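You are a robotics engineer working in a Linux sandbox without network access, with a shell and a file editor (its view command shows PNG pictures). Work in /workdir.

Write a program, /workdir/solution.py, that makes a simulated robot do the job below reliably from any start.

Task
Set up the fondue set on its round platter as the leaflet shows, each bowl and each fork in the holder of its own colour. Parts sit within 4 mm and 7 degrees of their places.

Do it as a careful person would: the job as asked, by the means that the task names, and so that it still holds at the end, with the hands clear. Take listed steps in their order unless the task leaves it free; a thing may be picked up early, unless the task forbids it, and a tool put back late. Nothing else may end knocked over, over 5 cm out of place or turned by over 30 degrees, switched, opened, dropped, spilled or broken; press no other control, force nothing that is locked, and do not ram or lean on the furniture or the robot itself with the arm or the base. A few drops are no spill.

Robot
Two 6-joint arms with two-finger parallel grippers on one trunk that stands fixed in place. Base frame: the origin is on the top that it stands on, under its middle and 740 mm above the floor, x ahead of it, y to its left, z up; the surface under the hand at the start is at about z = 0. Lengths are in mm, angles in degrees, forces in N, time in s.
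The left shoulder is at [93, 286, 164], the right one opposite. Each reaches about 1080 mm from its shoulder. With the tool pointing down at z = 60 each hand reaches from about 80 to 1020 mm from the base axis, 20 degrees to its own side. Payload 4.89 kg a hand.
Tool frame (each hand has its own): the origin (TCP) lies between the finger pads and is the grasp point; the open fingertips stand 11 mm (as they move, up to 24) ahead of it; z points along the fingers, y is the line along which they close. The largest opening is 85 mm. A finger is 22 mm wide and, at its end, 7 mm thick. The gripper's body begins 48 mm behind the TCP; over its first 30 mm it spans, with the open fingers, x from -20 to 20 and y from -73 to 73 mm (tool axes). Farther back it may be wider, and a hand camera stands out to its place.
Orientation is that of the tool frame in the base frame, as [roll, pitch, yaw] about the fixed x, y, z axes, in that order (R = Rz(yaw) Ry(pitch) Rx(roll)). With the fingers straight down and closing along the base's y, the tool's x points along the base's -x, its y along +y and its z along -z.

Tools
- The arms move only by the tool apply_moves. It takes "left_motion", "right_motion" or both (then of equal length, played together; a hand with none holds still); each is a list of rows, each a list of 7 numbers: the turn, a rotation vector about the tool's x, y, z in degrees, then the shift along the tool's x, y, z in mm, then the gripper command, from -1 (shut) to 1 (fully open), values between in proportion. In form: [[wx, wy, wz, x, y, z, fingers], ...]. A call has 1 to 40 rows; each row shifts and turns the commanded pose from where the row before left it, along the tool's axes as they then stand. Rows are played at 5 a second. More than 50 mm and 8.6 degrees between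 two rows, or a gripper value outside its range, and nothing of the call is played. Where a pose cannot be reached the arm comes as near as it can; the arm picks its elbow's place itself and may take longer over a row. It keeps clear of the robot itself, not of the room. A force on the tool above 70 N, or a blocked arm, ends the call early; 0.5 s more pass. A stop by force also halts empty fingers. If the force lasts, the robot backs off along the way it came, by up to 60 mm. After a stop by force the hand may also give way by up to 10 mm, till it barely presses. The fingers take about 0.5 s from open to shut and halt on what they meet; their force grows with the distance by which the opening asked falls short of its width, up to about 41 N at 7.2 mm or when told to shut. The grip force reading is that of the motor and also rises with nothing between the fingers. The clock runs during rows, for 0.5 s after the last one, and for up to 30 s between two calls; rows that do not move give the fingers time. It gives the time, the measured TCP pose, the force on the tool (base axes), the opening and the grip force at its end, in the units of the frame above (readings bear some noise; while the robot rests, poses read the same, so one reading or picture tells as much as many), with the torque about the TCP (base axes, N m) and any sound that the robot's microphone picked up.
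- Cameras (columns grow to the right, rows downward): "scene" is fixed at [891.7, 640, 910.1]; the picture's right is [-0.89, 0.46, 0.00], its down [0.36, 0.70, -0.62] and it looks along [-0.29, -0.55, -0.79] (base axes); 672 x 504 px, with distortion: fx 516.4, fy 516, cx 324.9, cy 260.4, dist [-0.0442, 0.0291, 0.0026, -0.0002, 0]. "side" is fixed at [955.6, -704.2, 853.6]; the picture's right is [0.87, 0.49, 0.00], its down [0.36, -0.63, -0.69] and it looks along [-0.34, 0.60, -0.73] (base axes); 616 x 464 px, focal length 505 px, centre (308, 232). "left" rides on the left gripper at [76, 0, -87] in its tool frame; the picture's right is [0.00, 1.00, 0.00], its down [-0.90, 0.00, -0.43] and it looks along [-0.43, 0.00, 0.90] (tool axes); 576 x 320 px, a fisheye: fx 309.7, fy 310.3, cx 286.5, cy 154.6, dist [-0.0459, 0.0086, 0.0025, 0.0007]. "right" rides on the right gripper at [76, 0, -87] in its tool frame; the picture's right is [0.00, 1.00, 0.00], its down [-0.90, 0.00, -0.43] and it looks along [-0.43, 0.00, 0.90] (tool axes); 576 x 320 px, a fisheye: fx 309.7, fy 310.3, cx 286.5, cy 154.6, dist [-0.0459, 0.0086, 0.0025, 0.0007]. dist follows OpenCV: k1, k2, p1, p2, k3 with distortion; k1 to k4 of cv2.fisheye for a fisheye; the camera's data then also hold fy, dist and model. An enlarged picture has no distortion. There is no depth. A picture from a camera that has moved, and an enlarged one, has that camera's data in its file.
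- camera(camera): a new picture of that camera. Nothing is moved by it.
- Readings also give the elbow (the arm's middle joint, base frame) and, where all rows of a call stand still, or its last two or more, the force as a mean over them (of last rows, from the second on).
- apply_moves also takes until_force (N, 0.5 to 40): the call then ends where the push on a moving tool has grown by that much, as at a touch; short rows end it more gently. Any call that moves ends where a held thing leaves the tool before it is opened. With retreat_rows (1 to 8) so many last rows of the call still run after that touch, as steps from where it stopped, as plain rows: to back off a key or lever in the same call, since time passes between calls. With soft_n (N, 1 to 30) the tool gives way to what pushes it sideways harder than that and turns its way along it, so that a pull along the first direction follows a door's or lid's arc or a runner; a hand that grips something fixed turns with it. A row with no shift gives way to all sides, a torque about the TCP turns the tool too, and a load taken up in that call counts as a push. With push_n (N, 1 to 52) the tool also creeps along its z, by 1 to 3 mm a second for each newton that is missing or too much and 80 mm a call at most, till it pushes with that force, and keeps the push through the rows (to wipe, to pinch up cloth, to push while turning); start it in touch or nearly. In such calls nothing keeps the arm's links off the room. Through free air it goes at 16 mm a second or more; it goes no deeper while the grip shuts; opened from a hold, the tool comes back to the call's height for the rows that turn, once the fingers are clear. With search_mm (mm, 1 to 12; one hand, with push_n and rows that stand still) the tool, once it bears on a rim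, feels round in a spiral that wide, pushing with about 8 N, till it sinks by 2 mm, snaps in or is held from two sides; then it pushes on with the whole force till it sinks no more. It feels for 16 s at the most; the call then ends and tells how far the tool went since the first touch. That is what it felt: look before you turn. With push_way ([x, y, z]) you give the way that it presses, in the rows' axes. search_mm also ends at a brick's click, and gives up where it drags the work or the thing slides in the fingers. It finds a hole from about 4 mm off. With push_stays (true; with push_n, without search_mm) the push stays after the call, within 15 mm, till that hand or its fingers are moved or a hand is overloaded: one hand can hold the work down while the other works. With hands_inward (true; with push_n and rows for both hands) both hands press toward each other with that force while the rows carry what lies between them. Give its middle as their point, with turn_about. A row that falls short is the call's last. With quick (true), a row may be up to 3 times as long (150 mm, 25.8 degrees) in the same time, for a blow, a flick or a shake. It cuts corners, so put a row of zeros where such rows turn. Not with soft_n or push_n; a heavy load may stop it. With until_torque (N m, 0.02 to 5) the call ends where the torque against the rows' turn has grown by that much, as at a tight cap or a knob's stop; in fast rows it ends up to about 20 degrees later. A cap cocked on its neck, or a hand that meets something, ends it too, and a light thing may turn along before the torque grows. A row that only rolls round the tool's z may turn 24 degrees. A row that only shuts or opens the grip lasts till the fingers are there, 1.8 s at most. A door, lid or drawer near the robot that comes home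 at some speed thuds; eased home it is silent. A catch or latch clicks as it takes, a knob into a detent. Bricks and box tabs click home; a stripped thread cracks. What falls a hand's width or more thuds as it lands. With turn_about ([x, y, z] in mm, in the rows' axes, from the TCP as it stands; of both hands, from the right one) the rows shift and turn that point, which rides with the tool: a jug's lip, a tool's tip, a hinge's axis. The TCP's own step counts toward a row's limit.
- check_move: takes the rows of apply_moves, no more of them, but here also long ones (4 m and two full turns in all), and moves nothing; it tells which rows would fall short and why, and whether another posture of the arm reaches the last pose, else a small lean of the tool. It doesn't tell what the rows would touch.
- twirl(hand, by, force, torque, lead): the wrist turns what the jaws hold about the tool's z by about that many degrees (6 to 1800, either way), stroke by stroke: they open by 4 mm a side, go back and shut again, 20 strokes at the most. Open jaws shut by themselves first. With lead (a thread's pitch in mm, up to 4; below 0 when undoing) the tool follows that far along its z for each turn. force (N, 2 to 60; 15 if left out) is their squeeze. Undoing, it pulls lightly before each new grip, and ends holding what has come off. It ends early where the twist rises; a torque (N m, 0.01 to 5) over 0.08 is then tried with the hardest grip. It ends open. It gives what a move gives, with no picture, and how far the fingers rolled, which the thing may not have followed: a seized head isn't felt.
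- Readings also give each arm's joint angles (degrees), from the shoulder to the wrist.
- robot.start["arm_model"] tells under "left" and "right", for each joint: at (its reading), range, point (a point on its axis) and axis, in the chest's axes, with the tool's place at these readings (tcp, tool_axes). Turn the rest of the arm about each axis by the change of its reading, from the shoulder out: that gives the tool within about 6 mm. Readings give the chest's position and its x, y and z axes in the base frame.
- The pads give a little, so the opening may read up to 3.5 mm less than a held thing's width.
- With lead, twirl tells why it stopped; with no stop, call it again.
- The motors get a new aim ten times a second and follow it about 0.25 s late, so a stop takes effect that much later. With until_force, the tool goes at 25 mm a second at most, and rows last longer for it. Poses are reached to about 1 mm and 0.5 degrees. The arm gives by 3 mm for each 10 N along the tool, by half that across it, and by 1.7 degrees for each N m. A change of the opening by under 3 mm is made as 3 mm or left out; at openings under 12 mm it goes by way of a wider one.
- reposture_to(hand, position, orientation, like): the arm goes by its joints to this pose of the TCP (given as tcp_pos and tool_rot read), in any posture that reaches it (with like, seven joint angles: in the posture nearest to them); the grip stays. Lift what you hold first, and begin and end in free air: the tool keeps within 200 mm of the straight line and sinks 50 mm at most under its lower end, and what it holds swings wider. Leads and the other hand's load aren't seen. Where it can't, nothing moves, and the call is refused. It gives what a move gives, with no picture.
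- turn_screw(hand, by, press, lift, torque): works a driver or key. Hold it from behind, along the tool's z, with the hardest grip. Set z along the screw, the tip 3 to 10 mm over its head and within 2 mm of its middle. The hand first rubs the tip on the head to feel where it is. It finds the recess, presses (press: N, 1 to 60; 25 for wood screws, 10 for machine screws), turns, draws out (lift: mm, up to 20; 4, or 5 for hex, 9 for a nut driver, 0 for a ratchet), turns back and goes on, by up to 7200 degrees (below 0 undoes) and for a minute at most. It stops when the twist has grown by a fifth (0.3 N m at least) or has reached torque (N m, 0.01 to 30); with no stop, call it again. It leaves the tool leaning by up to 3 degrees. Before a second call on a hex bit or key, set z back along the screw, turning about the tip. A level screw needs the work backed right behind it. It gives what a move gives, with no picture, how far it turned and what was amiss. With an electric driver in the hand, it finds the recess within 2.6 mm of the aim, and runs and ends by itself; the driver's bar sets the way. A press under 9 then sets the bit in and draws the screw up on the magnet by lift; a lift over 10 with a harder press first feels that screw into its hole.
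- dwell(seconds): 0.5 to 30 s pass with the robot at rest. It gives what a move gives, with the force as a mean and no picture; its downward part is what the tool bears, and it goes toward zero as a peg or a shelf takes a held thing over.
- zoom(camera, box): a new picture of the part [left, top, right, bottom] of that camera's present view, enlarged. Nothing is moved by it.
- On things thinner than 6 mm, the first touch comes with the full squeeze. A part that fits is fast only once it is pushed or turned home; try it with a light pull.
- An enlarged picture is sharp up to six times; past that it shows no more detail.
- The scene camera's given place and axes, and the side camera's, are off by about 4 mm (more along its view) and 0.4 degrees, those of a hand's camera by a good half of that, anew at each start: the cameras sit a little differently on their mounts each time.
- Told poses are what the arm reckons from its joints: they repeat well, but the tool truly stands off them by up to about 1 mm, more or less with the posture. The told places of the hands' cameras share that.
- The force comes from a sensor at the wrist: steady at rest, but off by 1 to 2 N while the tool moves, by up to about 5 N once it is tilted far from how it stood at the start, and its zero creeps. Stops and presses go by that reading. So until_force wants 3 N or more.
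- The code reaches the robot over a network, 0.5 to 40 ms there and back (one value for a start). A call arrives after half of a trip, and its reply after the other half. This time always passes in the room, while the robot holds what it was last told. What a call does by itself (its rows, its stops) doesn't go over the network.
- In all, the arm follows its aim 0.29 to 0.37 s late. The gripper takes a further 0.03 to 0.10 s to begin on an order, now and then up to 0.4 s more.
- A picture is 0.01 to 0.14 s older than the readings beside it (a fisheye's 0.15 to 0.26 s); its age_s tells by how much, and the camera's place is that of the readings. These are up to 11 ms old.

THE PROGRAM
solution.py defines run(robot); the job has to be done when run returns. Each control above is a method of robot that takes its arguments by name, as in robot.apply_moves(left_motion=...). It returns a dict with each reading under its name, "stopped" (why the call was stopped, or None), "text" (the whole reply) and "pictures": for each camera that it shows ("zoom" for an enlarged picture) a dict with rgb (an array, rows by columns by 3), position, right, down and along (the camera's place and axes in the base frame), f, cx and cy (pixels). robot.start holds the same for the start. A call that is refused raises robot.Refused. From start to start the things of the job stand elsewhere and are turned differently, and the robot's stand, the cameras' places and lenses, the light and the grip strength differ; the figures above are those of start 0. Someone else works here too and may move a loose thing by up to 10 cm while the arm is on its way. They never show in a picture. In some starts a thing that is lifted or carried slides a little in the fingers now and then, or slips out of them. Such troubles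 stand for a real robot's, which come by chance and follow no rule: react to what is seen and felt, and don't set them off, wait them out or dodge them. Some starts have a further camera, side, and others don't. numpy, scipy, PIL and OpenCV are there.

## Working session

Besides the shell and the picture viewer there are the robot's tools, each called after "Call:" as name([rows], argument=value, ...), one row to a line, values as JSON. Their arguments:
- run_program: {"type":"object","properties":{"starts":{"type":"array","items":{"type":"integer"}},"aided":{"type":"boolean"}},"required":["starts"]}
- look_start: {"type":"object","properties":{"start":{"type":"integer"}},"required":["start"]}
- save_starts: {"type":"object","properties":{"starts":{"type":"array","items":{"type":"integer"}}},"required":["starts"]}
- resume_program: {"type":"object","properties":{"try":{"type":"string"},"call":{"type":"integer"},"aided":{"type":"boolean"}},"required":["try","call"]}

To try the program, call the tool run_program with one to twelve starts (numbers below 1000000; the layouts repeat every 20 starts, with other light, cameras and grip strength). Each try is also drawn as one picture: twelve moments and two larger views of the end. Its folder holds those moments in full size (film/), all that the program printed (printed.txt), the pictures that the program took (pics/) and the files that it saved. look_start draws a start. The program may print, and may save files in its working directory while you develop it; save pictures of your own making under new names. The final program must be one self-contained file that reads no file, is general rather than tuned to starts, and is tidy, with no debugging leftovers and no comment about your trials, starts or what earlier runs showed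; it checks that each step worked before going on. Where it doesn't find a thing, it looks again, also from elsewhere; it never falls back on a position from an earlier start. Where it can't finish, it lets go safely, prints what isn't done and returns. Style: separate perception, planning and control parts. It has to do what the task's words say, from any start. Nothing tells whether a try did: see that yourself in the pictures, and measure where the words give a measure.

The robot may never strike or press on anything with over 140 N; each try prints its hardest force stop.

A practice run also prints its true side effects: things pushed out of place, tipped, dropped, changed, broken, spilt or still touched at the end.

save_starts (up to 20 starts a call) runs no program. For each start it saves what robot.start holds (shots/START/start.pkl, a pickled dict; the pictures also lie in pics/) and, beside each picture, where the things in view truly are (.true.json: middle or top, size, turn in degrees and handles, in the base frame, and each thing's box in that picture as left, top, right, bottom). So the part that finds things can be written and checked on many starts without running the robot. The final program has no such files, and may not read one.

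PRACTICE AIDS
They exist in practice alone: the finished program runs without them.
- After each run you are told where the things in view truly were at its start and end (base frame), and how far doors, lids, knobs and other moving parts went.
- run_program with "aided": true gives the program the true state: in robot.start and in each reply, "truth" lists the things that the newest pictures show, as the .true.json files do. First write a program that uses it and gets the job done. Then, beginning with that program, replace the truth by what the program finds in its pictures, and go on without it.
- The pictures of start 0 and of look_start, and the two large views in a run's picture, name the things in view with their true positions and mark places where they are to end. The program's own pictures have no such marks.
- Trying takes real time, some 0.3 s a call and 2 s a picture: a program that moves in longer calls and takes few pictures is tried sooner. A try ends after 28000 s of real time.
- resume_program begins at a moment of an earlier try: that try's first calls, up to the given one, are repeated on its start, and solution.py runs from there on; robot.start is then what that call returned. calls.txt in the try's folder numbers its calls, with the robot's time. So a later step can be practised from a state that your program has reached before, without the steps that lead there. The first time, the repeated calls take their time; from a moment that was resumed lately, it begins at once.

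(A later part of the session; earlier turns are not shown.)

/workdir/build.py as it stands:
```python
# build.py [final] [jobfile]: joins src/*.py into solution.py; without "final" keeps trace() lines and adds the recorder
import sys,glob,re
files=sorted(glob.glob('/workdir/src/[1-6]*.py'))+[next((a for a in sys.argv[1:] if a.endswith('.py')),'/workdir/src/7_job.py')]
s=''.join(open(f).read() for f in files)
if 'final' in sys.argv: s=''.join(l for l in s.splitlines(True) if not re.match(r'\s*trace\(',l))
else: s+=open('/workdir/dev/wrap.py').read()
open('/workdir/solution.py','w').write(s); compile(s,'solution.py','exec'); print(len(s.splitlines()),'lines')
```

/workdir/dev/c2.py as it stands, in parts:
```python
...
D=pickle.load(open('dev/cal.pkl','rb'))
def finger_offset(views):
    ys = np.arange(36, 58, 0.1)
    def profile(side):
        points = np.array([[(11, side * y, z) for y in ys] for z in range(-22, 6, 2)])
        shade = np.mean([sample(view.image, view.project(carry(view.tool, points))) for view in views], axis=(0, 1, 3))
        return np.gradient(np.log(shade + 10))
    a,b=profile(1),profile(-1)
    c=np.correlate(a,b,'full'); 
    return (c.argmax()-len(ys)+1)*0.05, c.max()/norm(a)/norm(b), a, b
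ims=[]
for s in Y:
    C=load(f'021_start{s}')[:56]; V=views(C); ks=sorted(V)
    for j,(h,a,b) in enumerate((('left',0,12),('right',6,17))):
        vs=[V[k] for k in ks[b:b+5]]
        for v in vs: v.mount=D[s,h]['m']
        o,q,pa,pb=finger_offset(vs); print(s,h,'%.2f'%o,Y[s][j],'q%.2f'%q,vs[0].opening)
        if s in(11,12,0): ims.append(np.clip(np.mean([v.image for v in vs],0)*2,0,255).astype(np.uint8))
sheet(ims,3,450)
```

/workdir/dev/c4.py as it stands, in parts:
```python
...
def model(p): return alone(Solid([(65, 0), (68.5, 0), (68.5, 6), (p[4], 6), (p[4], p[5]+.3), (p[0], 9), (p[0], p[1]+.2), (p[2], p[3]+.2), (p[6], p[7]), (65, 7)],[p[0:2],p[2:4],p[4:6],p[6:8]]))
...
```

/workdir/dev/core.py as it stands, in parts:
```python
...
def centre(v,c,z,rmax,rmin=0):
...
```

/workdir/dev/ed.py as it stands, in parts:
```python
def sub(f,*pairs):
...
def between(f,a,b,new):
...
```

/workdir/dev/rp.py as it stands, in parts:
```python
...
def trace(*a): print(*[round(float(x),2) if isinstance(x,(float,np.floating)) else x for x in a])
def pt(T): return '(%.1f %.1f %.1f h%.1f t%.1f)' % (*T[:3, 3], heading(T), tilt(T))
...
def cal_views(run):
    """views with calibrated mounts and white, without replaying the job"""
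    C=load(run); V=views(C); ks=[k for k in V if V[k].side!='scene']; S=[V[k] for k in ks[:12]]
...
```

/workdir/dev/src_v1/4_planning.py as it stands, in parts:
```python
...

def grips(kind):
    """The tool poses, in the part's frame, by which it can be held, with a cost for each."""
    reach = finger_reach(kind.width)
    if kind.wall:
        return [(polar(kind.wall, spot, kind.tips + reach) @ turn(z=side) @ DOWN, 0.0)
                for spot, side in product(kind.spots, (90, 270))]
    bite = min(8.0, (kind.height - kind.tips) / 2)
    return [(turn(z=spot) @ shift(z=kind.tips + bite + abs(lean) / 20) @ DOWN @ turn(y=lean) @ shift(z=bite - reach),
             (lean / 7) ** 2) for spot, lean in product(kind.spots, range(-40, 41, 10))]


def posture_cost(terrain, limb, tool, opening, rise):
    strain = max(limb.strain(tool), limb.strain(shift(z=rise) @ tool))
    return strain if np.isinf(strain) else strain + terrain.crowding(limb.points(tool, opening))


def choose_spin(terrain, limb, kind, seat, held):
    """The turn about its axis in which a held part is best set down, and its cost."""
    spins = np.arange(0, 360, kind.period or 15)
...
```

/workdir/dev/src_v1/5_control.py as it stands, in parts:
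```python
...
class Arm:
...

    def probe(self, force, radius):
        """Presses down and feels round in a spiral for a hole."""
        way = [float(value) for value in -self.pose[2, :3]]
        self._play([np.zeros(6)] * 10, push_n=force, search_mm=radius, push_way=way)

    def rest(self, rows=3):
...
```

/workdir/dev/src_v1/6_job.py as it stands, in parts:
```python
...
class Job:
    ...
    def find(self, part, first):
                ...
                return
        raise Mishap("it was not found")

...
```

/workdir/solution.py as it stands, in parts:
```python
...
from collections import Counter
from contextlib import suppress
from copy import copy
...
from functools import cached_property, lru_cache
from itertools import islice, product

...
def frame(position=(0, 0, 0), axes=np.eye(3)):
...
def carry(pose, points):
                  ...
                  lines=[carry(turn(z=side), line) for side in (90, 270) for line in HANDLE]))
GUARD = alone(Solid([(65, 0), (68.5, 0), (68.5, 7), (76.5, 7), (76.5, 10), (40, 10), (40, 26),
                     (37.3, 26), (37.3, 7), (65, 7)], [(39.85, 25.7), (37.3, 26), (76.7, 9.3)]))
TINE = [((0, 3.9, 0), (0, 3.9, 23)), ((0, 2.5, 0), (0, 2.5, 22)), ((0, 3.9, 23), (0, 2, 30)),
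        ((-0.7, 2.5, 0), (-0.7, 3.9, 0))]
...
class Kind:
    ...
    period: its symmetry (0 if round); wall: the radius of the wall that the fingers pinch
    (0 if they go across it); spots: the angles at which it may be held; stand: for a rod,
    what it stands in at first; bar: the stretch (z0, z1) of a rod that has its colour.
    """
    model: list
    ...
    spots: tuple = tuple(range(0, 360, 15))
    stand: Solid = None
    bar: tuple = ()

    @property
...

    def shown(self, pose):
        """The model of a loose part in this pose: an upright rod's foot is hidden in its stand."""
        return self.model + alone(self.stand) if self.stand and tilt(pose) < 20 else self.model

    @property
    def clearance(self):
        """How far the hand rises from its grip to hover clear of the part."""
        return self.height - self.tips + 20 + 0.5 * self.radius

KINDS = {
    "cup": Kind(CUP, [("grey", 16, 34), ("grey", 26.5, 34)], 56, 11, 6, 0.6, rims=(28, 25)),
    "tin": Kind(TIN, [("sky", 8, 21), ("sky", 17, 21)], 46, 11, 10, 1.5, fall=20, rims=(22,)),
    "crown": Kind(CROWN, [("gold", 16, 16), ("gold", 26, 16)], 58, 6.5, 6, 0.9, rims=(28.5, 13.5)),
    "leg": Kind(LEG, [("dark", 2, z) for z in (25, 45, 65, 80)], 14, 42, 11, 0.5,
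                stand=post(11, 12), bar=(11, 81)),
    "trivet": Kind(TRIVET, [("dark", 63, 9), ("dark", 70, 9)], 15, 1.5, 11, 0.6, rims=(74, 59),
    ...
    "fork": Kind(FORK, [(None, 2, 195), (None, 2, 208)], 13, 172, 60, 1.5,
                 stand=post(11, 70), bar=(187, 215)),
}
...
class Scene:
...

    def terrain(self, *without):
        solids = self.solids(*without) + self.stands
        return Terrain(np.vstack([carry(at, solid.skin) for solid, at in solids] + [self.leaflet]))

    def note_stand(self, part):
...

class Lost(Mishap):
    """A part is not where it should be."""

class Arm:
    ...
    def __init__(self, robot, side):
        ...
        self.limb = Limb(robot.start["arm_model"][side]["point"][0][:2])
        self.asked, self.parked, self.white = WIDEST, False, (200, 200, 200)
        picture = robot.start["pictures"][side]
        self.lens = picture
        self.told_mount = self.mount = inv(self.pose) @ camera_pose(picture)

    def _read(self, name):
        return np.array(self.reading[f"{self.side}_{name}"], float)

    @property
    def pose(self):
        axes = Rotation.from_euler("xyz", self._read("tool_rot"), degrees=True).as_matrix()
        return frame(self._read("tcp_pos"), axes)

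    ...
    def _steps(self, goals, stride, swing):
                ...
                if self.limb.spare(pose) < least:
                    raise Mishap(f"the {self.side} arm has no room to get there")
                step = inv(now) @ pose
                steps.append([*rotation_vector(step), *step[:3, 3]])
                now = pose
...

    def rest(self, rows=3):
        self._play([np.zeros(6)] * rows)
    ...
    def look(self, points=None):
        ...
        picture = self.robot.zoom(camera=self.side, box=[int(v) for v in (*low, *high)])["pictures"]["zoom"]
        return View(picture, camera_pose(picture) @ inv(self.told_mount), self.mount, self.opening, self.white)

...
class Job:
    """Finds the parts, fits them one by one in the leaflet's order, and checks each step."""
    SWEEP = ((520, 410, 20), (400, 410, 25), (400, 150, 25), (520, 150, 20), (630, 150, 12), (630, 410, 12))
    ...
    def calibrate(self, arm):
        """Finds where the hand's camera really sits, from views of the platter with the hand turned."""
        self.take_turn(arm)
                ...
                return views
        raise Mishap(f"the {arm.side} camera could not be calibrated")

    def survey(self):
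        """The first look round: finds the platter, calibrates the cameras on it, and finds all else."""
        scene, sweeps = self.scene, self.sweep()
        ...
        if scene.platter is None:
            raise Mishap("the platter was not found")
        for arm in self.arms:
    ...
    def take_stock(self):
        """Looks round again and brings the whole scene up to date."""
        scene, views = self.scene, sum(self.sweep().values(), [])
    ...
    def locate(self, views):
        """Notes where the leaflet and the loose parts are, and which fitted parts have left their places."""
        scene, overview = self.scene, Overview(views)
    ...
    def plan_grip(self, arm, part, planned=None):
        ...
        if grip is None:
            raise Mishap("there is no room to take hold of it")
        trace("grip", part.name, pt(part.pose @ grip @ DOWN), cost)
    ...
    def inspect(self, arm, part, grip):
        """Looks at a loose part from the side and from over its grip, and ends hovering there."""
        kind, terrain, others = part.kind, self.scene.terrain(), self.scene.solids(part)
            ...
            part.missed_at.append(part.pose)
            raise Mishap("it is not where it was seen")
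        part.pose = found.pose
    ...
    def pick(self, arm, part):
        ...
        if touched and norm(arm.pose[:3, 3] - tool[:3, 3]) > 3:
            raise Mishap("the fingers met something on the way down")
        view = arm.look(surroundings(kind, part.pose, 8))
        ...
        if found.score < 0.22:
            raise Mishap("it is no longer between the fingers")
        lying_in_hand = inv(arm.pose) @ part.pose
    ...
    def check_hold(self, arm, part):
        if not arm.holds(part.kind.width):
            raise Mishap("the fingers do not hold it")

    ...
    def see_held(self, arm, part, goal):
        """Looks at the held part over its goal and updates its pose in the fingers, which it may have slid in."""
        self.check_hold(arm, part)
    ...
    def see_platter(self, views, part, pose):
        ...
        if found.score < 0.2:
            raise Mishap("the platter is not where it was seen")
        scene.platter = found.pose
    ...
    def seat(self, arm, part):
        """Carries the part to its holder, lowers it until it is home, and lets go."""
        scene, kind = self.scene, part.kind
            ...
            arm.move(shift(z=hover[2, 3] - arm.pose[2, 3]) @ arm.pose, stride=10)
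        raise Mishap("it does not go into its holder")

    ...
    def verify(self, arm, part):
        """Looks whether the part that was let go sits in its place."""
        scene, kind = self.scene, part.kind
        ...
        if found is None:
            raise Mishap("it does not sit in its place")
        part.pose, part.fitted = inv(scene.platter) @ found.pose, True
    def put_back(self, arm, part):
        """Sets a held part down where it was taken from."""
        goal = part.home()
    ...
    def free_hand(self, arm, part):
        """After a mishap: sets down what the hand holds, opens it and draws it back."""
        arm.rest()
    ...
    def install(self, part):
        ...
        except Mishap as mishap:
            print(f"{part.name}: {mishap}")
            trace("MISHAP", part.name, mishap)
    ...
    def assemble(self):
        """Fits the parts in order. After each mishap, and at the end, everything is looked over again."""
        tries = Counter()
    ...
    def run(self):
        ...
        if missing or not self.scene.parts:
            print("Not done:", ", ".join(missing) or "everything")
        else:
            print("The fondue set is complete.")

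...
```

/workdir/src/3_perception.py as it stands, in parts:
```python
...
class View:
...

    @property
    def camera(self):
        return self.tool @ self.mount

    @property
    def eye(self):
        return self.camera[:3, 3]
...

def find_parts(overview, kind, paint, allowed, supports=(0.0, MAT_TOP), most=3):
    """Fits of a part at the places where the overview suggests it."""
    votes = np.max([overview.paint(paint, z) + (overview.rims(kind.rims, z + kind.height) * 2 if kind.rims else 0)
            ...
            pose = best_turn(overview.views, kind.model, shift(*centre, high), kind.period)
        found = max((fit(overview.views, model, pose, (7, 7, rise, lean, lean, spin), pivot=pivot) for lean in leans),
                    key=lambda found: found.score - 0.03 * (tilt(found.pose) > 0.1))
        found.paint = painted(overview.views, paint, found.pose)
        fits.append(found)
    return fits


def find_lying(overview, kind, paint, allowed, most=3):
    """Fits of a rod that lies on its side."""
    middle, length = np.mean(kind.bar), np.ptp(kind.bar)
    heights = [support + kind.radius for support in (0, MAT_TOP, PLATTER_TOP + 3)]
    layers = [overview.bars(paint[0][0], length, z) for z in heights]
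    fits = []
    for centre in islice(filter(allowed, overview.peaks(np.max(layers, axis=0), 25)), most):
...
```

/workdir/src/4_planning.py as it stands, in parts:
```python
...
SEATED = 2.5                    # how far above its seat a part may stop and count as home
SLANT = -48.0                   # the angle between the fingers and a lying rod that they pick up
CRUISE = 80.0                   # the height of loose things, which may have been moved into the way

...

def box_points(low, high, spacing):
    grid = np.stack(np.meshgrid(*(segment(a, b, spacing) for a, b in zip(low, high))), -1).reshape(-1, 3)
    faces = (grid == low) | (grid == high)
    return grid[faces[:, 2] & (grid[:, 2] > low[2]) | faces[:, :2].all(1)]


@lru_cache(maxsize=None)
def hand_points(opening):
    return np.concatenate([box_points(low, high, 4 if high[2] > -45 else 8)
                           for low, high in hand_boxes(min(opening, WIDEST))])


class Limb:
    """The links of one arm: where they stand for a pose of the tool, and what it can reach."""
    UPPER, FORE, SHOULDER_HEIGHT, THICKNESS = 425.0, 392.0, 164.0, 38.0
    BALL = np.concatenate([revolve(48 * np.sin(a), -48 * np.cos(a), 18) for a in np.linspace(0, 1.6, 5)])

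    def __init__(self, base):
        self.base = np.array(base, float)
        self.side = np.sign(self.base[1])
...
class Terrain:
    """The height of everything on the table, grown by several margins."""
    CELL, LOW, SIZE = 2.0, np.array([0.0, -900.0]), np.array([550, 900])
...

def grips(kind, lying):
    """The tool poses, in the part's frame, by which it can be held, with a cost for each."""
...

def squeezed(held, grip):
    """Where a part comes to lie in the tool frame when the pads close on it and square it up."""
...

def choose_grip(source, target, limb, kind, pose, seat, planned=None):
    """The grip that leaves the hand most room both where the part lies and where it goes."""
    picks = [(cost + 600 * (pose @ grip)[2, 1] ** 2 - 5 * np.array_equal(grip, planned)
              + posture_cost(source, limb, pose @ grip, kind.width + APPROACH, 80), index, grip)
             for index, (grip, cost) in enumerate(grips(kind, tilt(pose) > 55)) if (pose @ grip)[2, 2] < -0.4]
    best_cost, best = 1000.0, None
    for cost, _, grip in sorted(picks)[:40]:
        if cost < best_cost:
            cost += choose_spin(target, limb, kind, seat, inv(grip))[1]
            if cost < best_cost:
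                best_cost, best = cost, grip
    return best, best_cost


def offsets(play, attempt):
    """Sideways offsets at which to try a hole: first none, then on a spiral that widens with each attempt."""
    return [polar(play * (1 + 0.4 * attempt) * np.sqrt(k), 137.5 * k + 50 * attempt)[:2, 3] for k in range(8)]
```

```bash
cd /workdir; cp -r src dev/src_v2; cat dev/ed.py; cat > /tmp/e.py <<'E'
exec(open('/workdir/dev/ed.py').read())
# ---- shapes
between(2,'GUARD = alone(','TINE = [','''GUARD = alone(Solid([(65, 0), (68.5, 0), (68.5, 6), (76.6, 6), (76.6, 7.7), (40, 9), (40, 24.2),
                     (37.4, 24.2), (37.2, 5.4), (65, 7)], [(39.9, 23.6), (37.5, 24.1), (37.15, 5.4), (76.6, 7.4)]))
''')
sub(2,'''    (0 if they go across it); spots: the angles at which it may be held; stand: for a rod,
    what it stands in at first; bar: the stretch (z0, z1) of a rod that has its colour.
''','''    (0 if they go across it); spots: the angles at which it may be held; firm: whether its
    holder can bear being felt over for the hole.
    For rods only: stand: what it stands in at first; bar: the stretch (z0, z1) that has its
    colour; waist: the height at which it is taken when it lies; lean: how far it is leant
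    against its holder before it is let go.
''','''    stand: Solid = None
    bar: tuple = ()
''','''    firm: bool = False
    stand: Solid = None
    bar: tuple = ()
    waist: float = 0.0
    lean: float = 0.0
''','56, 11, 6, 0.6, rims=(28, 25))','56, 11, 6, 0.6, rims=(28, 25), firm=True)',
'58, 6.5, 6, 0.9, rims=(28.5, 13.5))','58, 6.5, 6, 0.5, rims=(28.5, 13.5),\n                  firm=True)',
'stand=post(11, 12), bar=(11, 81))','stand=post(11, 12), bar=(11, 81), waist=22)',
'stand=post(11, 70), bar=(187, 215))','stand=post(11, 70), bar=(187, 215), waist=151, lean=3.2)',
'''        """The model of a loose part in this pose: an upright rod's foot is hidden in its stand."""
        return self.model + alone(self.stand) if self.stand and tilt(pose) < 20 else self.model
''','''        """The model of a loose part in this pose: an upright rod's foot is hidden in its stand."""
        return self.model + alone(self.stand) if self.stand and tilt(pose) < 20 else self.model

    def poses_alike(self, pose):
        """The poses that look the same, apart from turns about its axis: a leg's two ends are alike."""
        return [pose, pose @ shift(z=self.height) @ turn(x=180)] if self.model is LEG else [pose]
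''')
# ---- perception
sub(3,'''def find_parts(overview, kind, paint, allowed, supports=(0.0, MAT_TOP), most=3):
    """Fits of a part at the places where the overview suggests it."""''','''def find_parts(overview, kind, paint, allowed, supports, most=3):
    """Fits of a part that stands at one of these heights, at the places where the overview suggests it."""''',
'''        found = max((fit(overview.views, model, pose, (7, 7, rise, lean, lean, spin), pivot=pivot) for lean in leans),
                    key=lambda found: found.score - 0.03 * (tilt(found.pose) > 0.1))
        found.paint = painted(overview.views, paint, found.pose)
        fits.append(found)
    return fits
''','''        found = max((fit(overview.views, model, pose, (7, 7, rise, lean, lean, spin), pivot=pivot) for lean in leans),
                    key=lambda found: found.score - 0.03 * (tilt(found.pose) > 0.1))
        found.paint = painted(overview.views, paint, found.pose)
        fits.append(found)
    return fits


def find_near(views, kind, paint, pose, others):
    """The fit of a part close to this pose."""
    found = fit(views, kind.model, pose, (6, 6, 8, 10, 10, 5 * bool(kind.period)), others)
    found.paint = painted(views, paint, found.pose)
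    return found
''')
s=open('/workdir/src/3_perception.py').read().rstrip('\n')+'''


def finger_offset(views):
    """How far the middle between the open fingers lies off the tool's own, from their mirror symmetry."""
    across = np.arange(36, 58, 0.1)

    def profile(side):
        points = np.array([[(11, side * y, z) for y in across] for z in range(-22, 6, 2)])
        shades = [sample(view.image, view.project(carry(view.tool, points))) for view in views]
        return np.gradient(np.log(np.mean(shades, axis=(0, 1, 3)) + 10))

    first, second = profile(1), profile(-1)
    likeness = np.correlate(first, second, "full") / (norm(first) * norm(second) + 1e-9)
    return (likeness.argmax() - len(across) + 1) * 0.05 if likeness.max() > 0.6 else 0.0

'''
open('/workdir/src/3_perception.py','w').write(s)
# ---- planning
sub(4,'SLANT = -48.0                   # the angle between the fingers and a lying rod that they pick up\n','',
'''def box_points(low, high, spacing):
    grid = np.stack(np.meshgrid(*(segment(a, b, spacing) for a, b in zip(low, high))), -1).reshape(-1, 3)
    faces = (grid == low) | (grid == high)
    return grid[faces[:, 2] & (grid[:, 2] > low[2]) | faces[:, :2].all(1)]


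@lru_cache(maxsize=None)
def hand_points(opening):
    return np.concatenate([box_points(low, high, 4 if high[2] > -45 else 8)
                           for low, high in hand_boxes(min(opening, WIDEST))])
''','''def box_points(low, high, spacing):
    return np.stack(np.meshgrid(*(segment(a, b, spacing) for a, b in zip(low, high))), -1).reshape(-1, 3)


@lru_cache(maxsize=None)
def hand_points(opening):
    """Points on the front faces and the long edges of the hand."""
    points = []
    for low, high in hand_boxes(min(opening, WIDEST)):
        grid = box_points(low, high, 4 if high[2] > -45 else 8)
        points.append(grid[(grid[:, 2] == high[2]) | ((grid == low) | (grid == high))[:, :2].all(1)])
    return np.concatenate(points)


def hand_bulk(tool, opening):
    """Points that fill the hand and the wrist behind it, for the other hand to keep off."""
    boxes = [*hand_boxes(opening), ((-48, -48, -290), (48, 48, -150))]
    return carry(tool, np.concatenate([box_points(low, high, 4) for low, high in boxes]))
''')
between(4,'def grips(kind, lying):','def squeezed(','''def grips(kind):
    """The tool poses, in the part's frame, by which it can be held, with a cost for each."""
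    reach = finger_reach(kind.width)
    if kind.wall:
        return [(polar(kind.wall, spot, kind.tips + reach) @ turn(z=side) @ DOWN, 0.0)
                for spot, side in product(kind.spots, (90, 270))]
    bite = min(8.0, (kind.height - kind.tips) / 2)
    return [(turn(z=spot) @ shift(z=kind.tips + bite + abs(lean) / 20) @ DOWN @ turn(y=lean) @ shift(z=bite - reach),
             (lean / 7) ** 2) for spot, lean in product(kind.spots, range(-40, 41, 10))]


def cross_grips(kind):
    """Grips from above on a lying rod, with its foot on the camera's side; a skewed one swings it round."""
    return [(shift(kind.radius - 2.2 - finger_reach(kind.width), 0, kind.waist) @ turn(y=90) @ turn(z=skew),
             abs(skew) / 2) for skew in (0, -16, 16, -32, 32)]


''')
between(4,'def choose_grip(','def offsets(','''def choose_grip(source, target, limb, kind, pose, seat, planned=None):
    """The grip that leaves the hand most room both where the part lies and where it goes (if it has a seat)."""
    picks = [(cost + 600 * (pose @ grip)[2, 1] ** 2 - 5 * np.array_equal(grip, planned)
              + posture_cost(source, limb, pose @ grip, kind.width + APPROACH, 80), index, grip)
             for index, (grip, cost) in enumerate(cross_grips(kind) if seat is None else grips(kind))]
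    best_cost, best = 1000.0, None
    for cost, _, grip in sorted(picks)[:40]:
        if cost < best_cost and seat is not None:
            cost += choose_spin(target, limb, kind, seat, inv(grip))[1]
        if cost < best_cost:
            best_cost, best = cost, grip
    return best, best_cost


def meeting_pose(terrain, giver, taker, held, load):
    """The pose in which one hand, pointing level, holds a rod upright for the other to take from above."""
    options = []
    for x, y in product((520, 570, 620), (60, 130, 200, 270)):
        place = shift(x, y * giver.side, 230)
        tool = place @ turn(z=giver.bearing(place)) @ DOWN @ turn(y=-90)
        tool = shift(z=terrain.lift(np.vstack([giver.points(tool, WIDEST), carry(tool @ held, load)]))) @ tool
        above = shift(*tool[:2, 3], tool[2, 3] + 200) @ DOWN
        options.append((giver.strain(tool) - min(taker.spare(above), 60) - 0.1 * x, len(options), tool))
    return min(options)[2]


''')
s=open('/workdir/src/4_planning.py').read()
s=s[:s.index('def offsets(')]+'''def offsets(play, count=16):
    """Sideways offsets at which to try a hole: first none, then on a widening spiral."""
    return [polar(play * np.sqrt(k), 137.5 * k)[:2, 3] for k in range(count)]

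'''
open('/workdir/src/4_planning.py','w').write(s)
# ---- control
sub(6,'''        self.asked, self.parked, self.white = WIDEST, False, (200, 200, 200)
        picture = robot.start["pictures"][side]
        self.lens = picture
        self.told_mount = self.mount = inv(self.pose) @ camera_pose(picture)
''','''        self.asked, self.parked, self.white = WIDEST, False, (200, 200, 200)
        self.centre = np.eye(4)             # the middle between the fingers, in the tool frame as it is told
        self.held = self.origin = None      # the held part's pose in the tool frame, and where it was taken from
        self.lens = robot.start["pictures"][side]
        self.told_mount = self.mount = inv(self.pose) @ camera_pose(self.lens)

    def adjust(self, mount, offset):
        """Takes on the camera's true mount, and moves the tool frame sideways to the middle between the fingers."""
        self.centre = self.centre @ shift(y=offset)
        self.mount = shift(y=-offset) @ mount
''','return frame(self._read("tcp_pos"), axes)','return frame(self._read("tcp_pos"), axes) @ self.centre',
'''    @property
    def force(self):
        return self._read("force")

''','',
'step = inv(now) @ pose\n','step = self.centre @ inv(now) @ pose @ inv(self.centre)\n',
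'''    def rest(self, rows=3):''','''    def probe(self, force, radius):
        """Presses down and feels round in a spiral for a hole."""
        self._play([np.zeros(6)] * 10, push_n=force, search_mm=radius, push_way=(-self.pose[2, :3]).tolist())

    def rest(self, rows=3):''',
'''        return View(picture, camera_pose(picture) @ inv(self.told_mount), self.mount, self.opening, self.white)''',
'''        tool = camera_pose(picture) @ inv(self.told_mount) @ self.centre
        return View(picture, tool, self.mount, self.opening, self.white)''')
E
python3 /tmp/e.py
cat > src/5_scene.py <<'E'

# =============================================================================
# The scene: what is known of the parts and where they belong
# =============================================================================

@dataclass(eq=False)
class Part:
    """A part of the set. Its seat is given in the platter's frame, and so is its pose once it is fitted."""
    sort: str
    seat: np.ndarray
    colour: str = ""
    holder: "Part" = None       # the part that it is centred on
    cover: "Part" = None        # the part that hides it or rests on it
    pose: np.ndarray = None
    fitted: bool = False
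    left_at: np.ndarray = None  # where it was last let go
    stood_at: np.ndarray = None  # where a rod last stood in its stand
    missed_at: list = field(default_factory=list)

    @property
    def name(self):
        return f"{self.colour} {self.sort}".strip()

    @property
    def kind(self):
        return KINDS[self.sort]

    @property
    def paint(self):
        return [(colour or self.colour, r, z) for colour, r, z in self.kind.paint]

    @property
    def is_standing_rod(self):
        return self.kind.stand is not None and tilt(self.pose) < 20

    @property
    def is_lying_rod(self):
        return self.kind.stand is not None and tilt(self.pose) > 55

    def raised(self, height):
        """Its pose when lifted: along its own axis out of a stand, else straight up."""
        return self.pose @ shift(z=height) if self.is_standing_rod else shift(z=height) @ self.pose

    def home(self):
        """The pose in which it is set down again where it was taken from."""
        if not self.is_standing_rod:
            return self.pose
        return upright(self.pose @ shift(z=0.45 * self.kind.stand.height), self.pose[2, 3])


def parts_list(ring_colours, tube_colours):
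    """The parts in the leaflet's order."""
    guard = Part("guard", shift(z=173))
    pan = Part("pan", shift(z=108), cover=guard)
    trivet = Part("trivet", shift(z=104), cover=pan)
    crown = Part("crown", shift(z=50), cover=trivet)
    cup = Part("cup", shift(z=PLATTER_TOP), cover=crown)
    tin = Part("tin", shift(z=26), holder=cup, cover=crown)
    crown.holder, pan.holder, guard.holder = cup, trivet, pan
    return ([cup, tin, crown] + [Part("leg", at @ shift(z=1), cover=trivet) for at in SOCKET_PLACES] + [trivet]
            + [Part("bowl", at, colour) for at, colour in zip(RING_PLACES, ring_colours)] + [pan, guard]
            + [Part("fork", at, colour) for at, colour in zip(TUBE_PLACES, tube_colours)])


class Scene:
    """The platter, the parts, and the other things that the hands have to keep off."""

    def __init__(self):
        self.platter, self.parts, self.stands = None, [], []
        self.leaflet = self.other_hand = np.zeros((0, 3))

    def pose_of(self, part):
        return self.platter @ part.pose if part.fitted else part.pose

    def seat_of(self, part):
        """The part's seat: on the part that carries it, as near the platter's middle as its play allows."""
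        offset = part.holder.pose[:2, 3] if part.holder and part.holder.fitted else np.zeros(2)
        share = max(0.0, 1 - (part.kind.play - 0.5) / (norm(offset) + 1e-6))
        return self.platter @ shift(*share * offset) @ part.seat

    def is_seated(self, part, pose):
        """Whether the part, in this pose, sits in its place."""
        kind, error = part.kind, inv(self.seat_of(part)) @ pose
        askew = abs(wrap(heading(error), kind.period)) if kind.period else 0.0
        return norm(error[:2, 3]) < 3.5 and abs(error[2, 3]) < 2.5 and tilt(error) < 2.5 + 1.5 * kind.lean and askew < 5

    def note_fitted(self, part, pose):
        part.pose, part.fitted = inv(self.platter) @ pose, True

    def note_loose(self, part, pose):
        """Notes where a loose part is, and the stand under it if it is a rod standing on a mat."""
        part.pose, part.fitted = pose, False
        if pose is not None and part.is_standing_rod and pose[2, 3] < MAT_TOP + 7:
            part.stood_at, at = pose, upright(part.home(), MAT_TOP)
            self.stands = [each for each in self.stands if apart(each[1], at) > 19] + [(part.kind.stand, at)]

    def assembly(self, *without):
        """The platter with the parts that sit firmly on it, as one model."""
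        return PLATTER + [each for part in self.parts if part.fitted and part.sort != "fork" and part not in without
                          for each in placed(part.kind.model, part.pose)]

    def solids(self, *without):
        known = [(PLATTER, self.platter)] + [(part.kind.model, self.pose_of(part)) for part in self.parts
                                             if part.pose is not None and part not in without]
        return [each for model, pose in known for each in placed(model, pose)]

    def terrain(self, *without):
        solids = self.solids(*without) + self.stands
        return Terrain(np.vstack([carry(at, solid.skin) for solid, at in solids] + [self.leaflet, self.other_hand]))

    def is_on_platter(self, place):
        return norm(place - self.platter[:2, 3]) < PLATTER_RADIUS

    def is_vacant(self, place, part):
        """Whether the part may be at this place, for all that is known of the others."""
        for other in self.parts:
            if other is not part and other.pose is not None and not (other.fitted and other.pose[2, 3] > 100):
                axis = carry(self.pose_of(other), segment((0, 0, other.paint[0][2]), (0, 0, other.paint[-1][2]), 5))
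                if norm(axis[:, :2] - place, axis=1).min() < other.kind.radius + part.kind.radius / 2:
                    return False
        return True

E
cat > src/7_job.py <<'E'

# =============================================================================
# The job
# =============================================================================

class Job:
    """Finds the parts, fits them one by one in the leaflet's order, and checks each step."""
    SWEEP = ((520, 410, 20), (400, 410, 25), (400, 150, 25), (520, 150, 20), (630, 150, 12), (630, 410, 12))
    SWEEP_SHIFTS = ((0, 0), (-30, 50), (-15, -45))
    TRIES = 6

    def __init__(self, robot):
        self.arms = [Arm(robot, side) for side in ("left", "right")]
        self.scene = Scene()
        self.sweep_shifts = cycle(self.SWEEP_SHIFTS)

    # ---- getting about

    def other(self, arm):
        return self.arms[arm is self.arms[0]]

    def rise(self, arm):
        arm.move(shift(z=max(0, 330 - arm.pose[2, 3])) @ arm.pose, rest=0)

    def park(self, arm):
        if not arm.parked:
            self.rise(arm)
            arm.move(camera_at(450, 480 * arm.sign, 470), rest=0)
            arm.parked = True

    def take_turn(self, arm):
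        self.park(self.other(arm))
        arm.parked = False

    def travel(self, arm, goal, terrain, part=None):
        load = carry(arm.held, part.kind.hull) if part else np.zeros((0, 3))
        arm.move(*route(terrain, arm.limb, arm.pose, goal, max(arm.opening, arm.asked), load))

    # ---- looking round

    def sweep(self):
        """Views from above of the whole table, as a list for each arm; each sweep looks from other places."""
        views, (ahead, aside) = {}, next(self.sweep_shifts)
        for arm in self.arms:
            self.take_turn(arm)
            self.rise(arm)
            arm.asked, views[arm] = WIDEST, []
            for x, y, pitch in self.SWEEP:
                with suppress(OutOfReach):
                    arm.move(camera_at(x + ahead, (y + aside) * arm.sign, 470, pitch=pitch))
                    views[arm].append(arm.look())
        return views

    def calibrate(self, arm, sweep):
        """Finds where the hand's camera really sits, from views of the platter with the hand turned."""
        self.take_turn(arm)
        arm.white = white_of(sweep)
        x, y = self.scene.platter[:2, 3]
        for height in (260, 280):
            views = []
            for tool in [camera_at(x - 40, y, height + 160, pitch=18)] + [
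                    shift(x, y, height) @ turn(z=yaw) @ DOWN @ shift(50, aside)
                    for yaw, aside in ((-90, 0), (0, -90), (0, 90), (90, 0))]:
                arm.move(tool)
                views.append(arm.look())
            solved = hand_eye(views, self.scene.platter)
            if solved:
                mount, self.scene.platter = solved
                for view in sweep + views:
                    view.mount, view.white = mount, arm.white
                arm.adjust(mount, finger_offset(views))
                trace("calibrated", arm.side, pt(mount), pt(solved[1]), arm.centre[1, 3])
                return views
        raise Mishap(f"the {arm.side} camera could not be calibrated")

    def survey(self):
        """The first look round: finds the platter, calibrates the cameras on it, and finds all else."""
        scene, sweeps = self.scene, self.sweep()
        views = sum(sweeps.values(), [])
        scene.platter = find_platter(Overview(views))
        if scene.platter is None:
            raise Mishap("the platter was not found")
        for arm in self.arms:
            close = self.calibrate(arm, sweeps[arm])
        scene.parts = parts_list(holder_colours(close, scene.platter, RING_PLACES, 27.2, 6),
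                                 holder_colours(close, scene.platter, TUBE_PLACES, 8.7, 60))
        scene.parts[-5:] = sorted(scene.parts[-5:], key=lambda part: scene.seat_of(part)[1, 3])
        del close
        self.locate(views)

    def take_stock(self):
        """Looks round again and brings the whole scene up to date."""
        scene, views = self.scene, sum(self.sweep().values(), [])
        found = fit(views, scene.assembly(), scene.platter, (10, 10, 0, 0, 0, 4))
        trace("stock", pt(found.pose), found.score)
        platter = found.pose if found.score > 0.2 else find_platter(Overview(views))
        if platter is None:
            raise Mishap("the platter was not found")
        scene.platter = platter
        self.locate(views)

    def look_round(self):
        """Looks over the table, again and from other places as long as something is not found."""
        for _ in self.SWEEP_SHIFTS:
            try:
                self.take_stock() if self.scene.parts else self.survey()
            except Mishap as mishap:
                print(f"Looking round: {mishap}")
                continue
            if all(part.pose is not None for part in self.scene.parts):
                return

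    def locate(self, views):
        """Notes where the leaflet and the loose parts are, and which fitted parts have left their places."""
        scene, overview = self.scene, Overview(views)
        leaflet = find_leaflet(views, scene.platter)
        if leaflet:
            scene.leaflet = leaflet_points(leaflet.pose, 1.5)
            for arm in self.arms:
                arm.limb.obstacle = leaflet_points(leaflet.pose, 15)
        loose = [part for part in scene.parts if not part.fitted]
        for part in loose:
            part.pose = None
        for part in sorted(loose, key=lambda part: (part.sort == "cup", -part.kind.radius)):
            found = self.spot(overview, part)
            scene.note_loose(part, found and found.pose)
        for part in reversed(scene.parts):
            if part.fitted and not (part.cover and part.cover.fitted):
                self.recheck(overview, part)

    def recheck(self, overview, part):
        """Takes a fitted part as loose again if it does not show in its place but clearly somewhere else."""
        kind, scene, lean = part.kind, self.scene, 8 * bool(part.kind.lean)
        there = fit(overview.views, kind.model, scene.pose_of(part), (2, 2, 1, lean, lean, 0), scene.solids(part),
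                    count=1000)
        trace("  there?", part.name, there.score, len(there.scores))
        if there.score < 0.23:
            found = self.spot(overview, part)
            if found and found.merit > 0.7 and apart(found.pose, scene.pose_of(part)) > 8:
                scene.note_loose(part, found.pose)
            elif there.scores and there.score < 0.1 and not found:
                scene.note_loose(part, None)

    def spot(self, overview, part):
        """The fit of a loose part, if the overview shows it; places where it proved not to be count less."""
        scene, kind = self.scene, part.kind

        def merit(found):
            return found.merit - 0.1 * sum(apart(found.pose, pose) < 10 for pose in part.missed_at)

        def vacant(on_platter=None):
            return lambda place: scene.is_vacant(place, part) and on_platter in (None, scene.is_on_platter(place))

        searches = [lambda: find_parts(overview, kind, part.paint, vacant(False), (0.0, MAT_TOP))]
        if part.left_at is not None:
            searches.append(lambda: [find_near(overview.views, kind, part.paint, part.left_at, scene.solids(part))])
        if kind.bar:
            searches.append(lambda: find_lying(overview, kind, part.paint, vacant()))
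        else:
            searches.append(lambda: find_parts(overview, kind, part.paint, vacant(True), (PLATTER_TOP + 3,)))
        fits = []
        for look in searches:
            if max(map(merit, fits), default=0) < 0.9:
                fits += [found for found in look() if found.score > 0.2 and found.paint > 0.45]
        trace("  spot", part.name, *[x for f in sorted(fits, key=merit)[:-3:-1] for x in (pt(f.pose), f.score, f.paint)])
        return max(fits, key=merit, default=None)

    # ---- taking a part up

    def plan_grip(self, arm, part, planned=None):
        scene, kind = self.scene, part.kind
        source, target = scene.terrain(part), scene.terrain(part, part.holder, other_hand=False)
        seat, poses = (None, kind.poses_alike(part.pose)) if part.is_lying_rod else (scene.seat_of(part), [part.pose])
        grip, cost, part.pose = min(((*choose_grip(source, target, arm.limb, kind, pose, seat, planned), pose)
                                     for pose in poses), key=lambda choice: choice[1])
        if grip is None:
            raise Mishap("there is no room to take hold of it")
        trace("grip", part.name, pt(part.pose @ grip @ DOWN), cost)
        return grip

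    def inspect(self, arm, part, grip):
        """Looks at a loose part from the side and from over its grip, and ends hovering there."""
        kind, terrain, others = part.kind, self.scene.terrain(), self.scene.solids(part)
        views = []
        for tool in viewpoints(terrain, arm.limb, part.pose, kind, part.raised(kind.clearance) @ grip, arm.asked):
            self.travel(arm, tool, terrain)
            views.append(arm.look(surroundings(kind, part.pose, 12)))
        found = close_fit(views, kind, part.pose, others)
        trace("inspect", part.name, pt(found.pose), np.array(found.scores) * 100, painted(views, part.paint, found.pose))
        if len(found.scores) < 2 or min(found.scores) < 0.2:
            part.missed_at.append(part.pose)
            raise Mishap("it is not where it was seen")
        self.scene.note_loose(part, found.pose)

    def approach(self, arm, part):
        """Comes to hover over a loose part, looks at it closely, and returns the grip for it."""
        arm.asked = min(WIDEST, part.kind.width + APPROACH)
        grip = self.plan_grip(arm, part)
        for _ in range(3):
            self.inspect(arm, part, grip)
            planned, grip = grip, self.plan_grip(arm, part, grip)
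            if np.array_equal(planned, grip):
                break
        return planned

    def grasp(self, arm, part, grip):
        """Goes down round the part, shuts the fingers, and notes its pose in them."""
        kind, tool = part.kind, part.pose @ grip
        arm.move(part.raised(kind.clearance - 14) @ grip)
        touched = arm.feel(tool, 6, 5)
        trace("at grip", touched, (inv(tool) @ arm.pose)[:3, 3])
        if touched and norm(arm.pose[:3, 3] - tool[:3, 3]) > 3:
            raise Mishap("the fingers met something on the way down")
        view = arm.look(surroundings(kind, part.pose, 8))
        found = fit([view], kind.shown(part.pose), part.pose, (3, 3, 2, 1, 1, 2 * bool(kind.period)),
                    self.scene.solids(part), (0, 0, kind.tips), count=1000)
        trace("  confirm", pt(inv(part.pose) @ found.pose), found.score, painted([view], part.paint, found.pose))
        if found.score < 0.22:
            raise Mishap("it is no longer between the fingers")
        arm.held, arm.origin = squeezed(inv(arm.pose) @ part.pose, grip), part.pose
        arm.set_fingers(kind.width - 12, 4)
        self.check_hold(arm, part)

    def lift(self, arm, part):
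        rise = part.kind.stand.height + 12 if part.is_standing_rod else 20
        arm.move(part.raised(rise) @ inv(part.pose) @ arm.pose, stride=10)
        trace("lifted", arm.opening)
        self.check_hold(arm, part)

    def check_hold(self, arm, part):
        if not arm.holds(part.kind.width):
            raise Mishap("the fingers do not hold it")

    def hand_over(self, giver, part):
        """Holds a rod that was lying upright, lets the other hand take it from above, and returns that arm."""
        scene, taker = self.scene, self.other(giver)
        terrain = scene.terrain(part)
        self.travel(giver, meeting_pose(terrain, giver.limb, taker.limb, giver.held, part.kind.hull), terrain, part)
        self.check_hold(giver, part)
        part.pose, taker.parked = giver.pose @ giver.held, False
        trace("presented", pt(part.pose), giver.pose[:3, 3])
        with scene.keeping_off(hand_bulk(giver.pose, giver.opening)):
            self.grasp(taker, part, self.approach(taker, part))
        taker.origin, giver.held = part.stood_at, None
        giver.set_fingers(45)
        giver.move(giver.pose @ shift(z=-70), stride=15)
        self.travel(giver, camera_at(450, 480 * giver.sign, 470), terrain)
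        giver.parked = True
        return taker

    # ---- setting a part down

    def see_held(self, arm, part, goal):
        """Looks at the held part over its goal and updates its pose in the fingers, which it may have slid in."""
        self.check_hold(arm, part)
        views = [arm.look(np.vstack([surroundings(part.kind, pose, 10) for pose in (arm.pose @ arm.held, goal)])),
                 arm.look()]
        arm.held = held_pose(views, part.kind, arm.held)
        return views

    def see_platter(self, views, part, pose):
        """Updates the poses of the platter and the part's holder from views that show the part at this pose."""
        scene, hiding = self.scene, placed(part.kind.model, pose)
        found = fit(views, scene.assembly(part), scene.platter, (6, 6, 3, 0, 0, 3), hiding)
        trace("  platter", pt(found.pose), np.array(found.scores) * 100)
        if found.score < 0.2:
            raise Mishap("the platter is not where it was seen")
        scene.platter = found.pose
        if part.holder:
            found = fit(views, part.holder.kind.model, scene.pose_of(part.holder), (2.5, 2.5, 0, 0, 0, 0),
                        scene.solids(part, part.holder) + hiding, count=500)
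            trace("  holder", (found.pose - scene.platter)[:2, 3], found.score)
            if found.score > 0.25:
                scene.note_fitted(part.holder, found.pose)

    def lower(self, arm, part, goal):
        """Lowers the held part by touch and tells whether it went home; if not, lifts it again."""
        kind, tool = part.kind, goal @ inv(arm.held)

        def gap():
            return arm.pose[2, 3] - tool[2, 3]

        arm.move(shift(z=kind.depth + 4) @ tool, stride=10)
        touched = arm.feel(tool if kind.fall else shift(z=-8) @ tool, 5, 1.5)
        trace("    gap", touched, (arm.pose - tool)[:3, 3])
        if kind.firm and gap() > SEATED:
            arm.probe(10, 4)
            trace("    probed", (arm.pose - tool)[:3, 3])
        self.check_hold(arm, part)
        if gap() <= SEATED and (touched or kind.fall):
            return True
        arm.move(shift(z=kind.depth + HOVER - gap()) @ arm.pose, stride=10)
        return False

    def lean(self, arm, part):
        """Leans a fork outward along the row of its tines; let go upright, it would topple into a steeper lean."""
        pivot = arm.pose @ arm.held @ shift(z=10)
        outward = np.sign(pivot[:2, 1] @ (pivot - self.scene.platter)[:2, 3])
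        trace("    lean", pt(pivot), outward)
        arm.move(shift(z=0.5) @ pivot @ turn(x=-outward * part.kind.lean) @ inv(pivot) @ arm.pose, stride=2)

    def seat(self, arm, part):
        """Carries the part to its holder, lowers it until it is home, and lets go."""
        scene, kind = self.scene, part.kind
        spin, cost = choose_spin(scene.terrain(part, part.holder), arm.limb, kind, scene.seat_of(part), arm.held)

        def goal(height=0.0):
            return shift(z=kind.fall + height) @ scene.seat_of(part) @ turn(z=spin)

        trace("seat", pt(goal() @ inv(arm.held) @ DOWN), cost)
        self.travel(arm, goal(kind.depth + HOVER) @ inv(arm.held), scene.terrain(part), part)
        for offset in offsets(kind.play, 5 if kind.firm else 18):
            views = self.see_held(arm, part, goal())
            self.see_platter(views, part, arm.pose @ arm.held)
            if not kind.period:
                spin = heading(inv(scene.seat_of(part)) @ arm.pose @ arm.held)
            if self.lower(arm, part, shift(*offset) @ goal()):
                if kind.lean:
                    self.lean(arm, part)
                part.left_at = goal(-kind.fall)
                return self.let_go(arm, part)
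        raise Mishap("it does not go into its holder")

    def let_go(self, arm, part):
        kind, arm.held = part.kind, None
        arm.set_fingers(max(arm.asked, max(arm.opening, kind.width) + RELEASE))
        arm.move(shift(z=kind.clearance + 5) @ arm.pose, stride=15)

    def verify(self, arm, part):
        """Looks whether the part that was let go sits in its place."""
        scene, kind, part.pose = self.scene, part.kind, None
        place = inv(scene.platter) @ part.left_at
        arm.set_fingers(WIDEST)
        views = [arm.look(), arm.look(surroundings(kind, part.left_at, 14))]
        self.see_platter(views, part, part.left_at)
        found = seated_fit(views[1], kind, part.paint, scene.platter @ place, scene.solids())
        if found is None:
            raise Mishap("it does not sit in its place")
        scene.note_fitted(part, found.pose)

    def put_back(self, arm, part):
        """Sets a held part down where it was taken from."""
        if arm.origin is None:
            raise Mishap("there is no place to put it back")
        part.pose, kind = arm.origin, part.kind
        goal = part.left_at = part.home()
        rise = kind.stand.height + 12 if part.is_standing_rod else 20
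        self.travel(arm, shift(z=rise) @ goal @ inv(arm.held), self.scene.terrain(part), part)
        for offset in offsets(kind.play) if part.is_standing_rod else ():
            self.see_held(arm, part, goal)
            if self.lower(arm, part, shift(*offset) @ goal):
                return
        arm.feel(shift(z=-15) @ goal @ inv(arm.held), 5, 2)

    def free_hand(self, arm, part):
        """After a mishap: sets down what the hand holds, opens it and draws it back."""
        arm.rest()
        if arm.held is not None and arm.holds(part.kind.width):
            try:
                self.take_turn(arm)
                self.put_back(arm, part)
            except Mishap:
                if arm.holds(part.kind.width):
                    arm.feel(shift(z=-(arm.pose @ arm.held)[2, 3] - 5) @ arm.pose, 5, 4)
        self.let_go(arm, part)

    # ---- the whole

    def install(self, part):
        """One try at fitting a part; it ends with the part seen in its place, or with a mishap."""
        if part.pose is None:
            raise Mishap("it was not found")
        arm = min(self.arms, key=lambda arm: norm(part.pose[:2, 3] - arm.limb.base))
        self.take_turn(arm)
        grip = self.approach(arm, part)
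        if self.scene.is_seated(part, part.pose):
            return self.scene.note_fitted(part, part.pose)
        self.grasp(arm, part, grip)
        self.lift(arm, part)
        if part.is_lying_rod:
            arm = self.hand_over(arm, part)
        self.seat(arm, part)
        self.verify(arm, part)

    def assemble(self):
        """Fits the parts in order. After each mishap, and at the end, everything is looked over again."""
        tries = Counter()
        while missing := [part for part in self.scene.parts if not part.fitted]:
            part = missing[0]
            tries[part] += 1
            if tries[part] > self.TRIES:
                return
            try:
                self.install(part)
            except Mishap as mishap:
                print(f"{part.name}: {mishap}")
                trace("MISHAP", part.name, mishap)
                for arm in sorted(self.arms, key=lambda arm: arm.held is not None):
                    with suppress(Mishap):
                        if not arm.parked:
                            self.free_hand(arm, part)
            if not part.fitted or len(missing) == 1:
                self.look_round()

    def run(self):
        self.look_round()
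        self.assemble()
        for arm in self.arms:
            with suppress(Mishap):
                self.park(arm)
        missing = [part.name for part in self.scene.parts if not part.fitted]
        if missing or not self.scene.parts:
            print("Not done:", ", ".join(missing) or "everything")
        else:
            print("The fondue set is complete.")


def run(robot):
    Job(robot).run()
E
cat > /tmp/e.py <<'E'
exec(open('/workdir/dev/ed.py').read())
sub(1,'from contextlib import suppress','from contextlib import contextmanager, suppress','from itertools import islice, product','from itertools import cycle, islice, product')
sub(2,'''    def shown(self, pose):''','''    @property
    def hull(self):
        """Points spread thinly over its surface."""
        return np.vstack([carry(at, solid.skin[::7]) for solid, at in self.model])

    def shown(self, pose):''')
sub(5,'''    def terrain(self, *without):
        solids = self.solids(*without) + self.stands
        return Terrain(np.vstack([carry(at, solid.skin) for solid, at in solids] + [self.leaflet, self.other_hand]))
''','''    def terrain(self, *without, other_hand=True):
        points = [carry(at, solid.skin) for solid, at in self.solids(*without) + self.stands] + [self.leaflet]
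        return Terrain(np.vstack(points + [self.other_hand] * other_hand))

    @contextmanager
    def keeping_off(self, other_hand):
        self.other_hand = other_hand
        try:
            yield
        finally:
            self.other_hand = np.zeros((0, 3))
''')
sub(6,'''class Lost(Mishap):
    """A part is not where it should be."""''','''class OutOfReach(Mishap):
    """A move was not begun because the arm has no room for it."""''','raise Mishap(f"the {self.side} arm has no room','raise OutOfReach(f"the {self.side} arm has no room')
E
python3 /tmp/e.py; python3 build.py; python3 -m pyflakes solution.py 2>&1 | head; python3 -c "
exec(open('/workdir/dev/rp.py').read())
print(DOWN@turn(y=-90)); print(turn(y=90))"
```

```text
def sub(f,*pairs):
    import glob
    f=glob.glob(f'/workdir/src/{f}_*.py')[0]; s=open(f).read()
    for a,b in zip(pairs[::2],pairs[1::2]):
        assert s.count(a)==1,(s.count(a),a); s=s.replace(a,b)
    open(f,'w').write(s)
def between(f,a,b,new):
    import glob
    f=glob.glob(f'/workdir/src/{f}_*.py')[0]; s=open(f).read(); assert s.count(a)==1,(s.count(a),a); i=s.index(a); j=s.index(b,i) if b else len(s)
    open(f,'w').write(s[:i]+new+s[j:])
1791 lines
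python3.13: No module named pyflakes
[[-0.  0.  1.  0.]
 [ 0.  1.  0.  0.]
 [-1.  0. -0.  0.]
 [ 0.  0.  0.  1.]]
[[ 0.  0.  1.  0.]
 [ 0.  1.  0.  0.]
 [-1.  0.  0.  0.]
 [ 0.  0.  0.  1.]]
```

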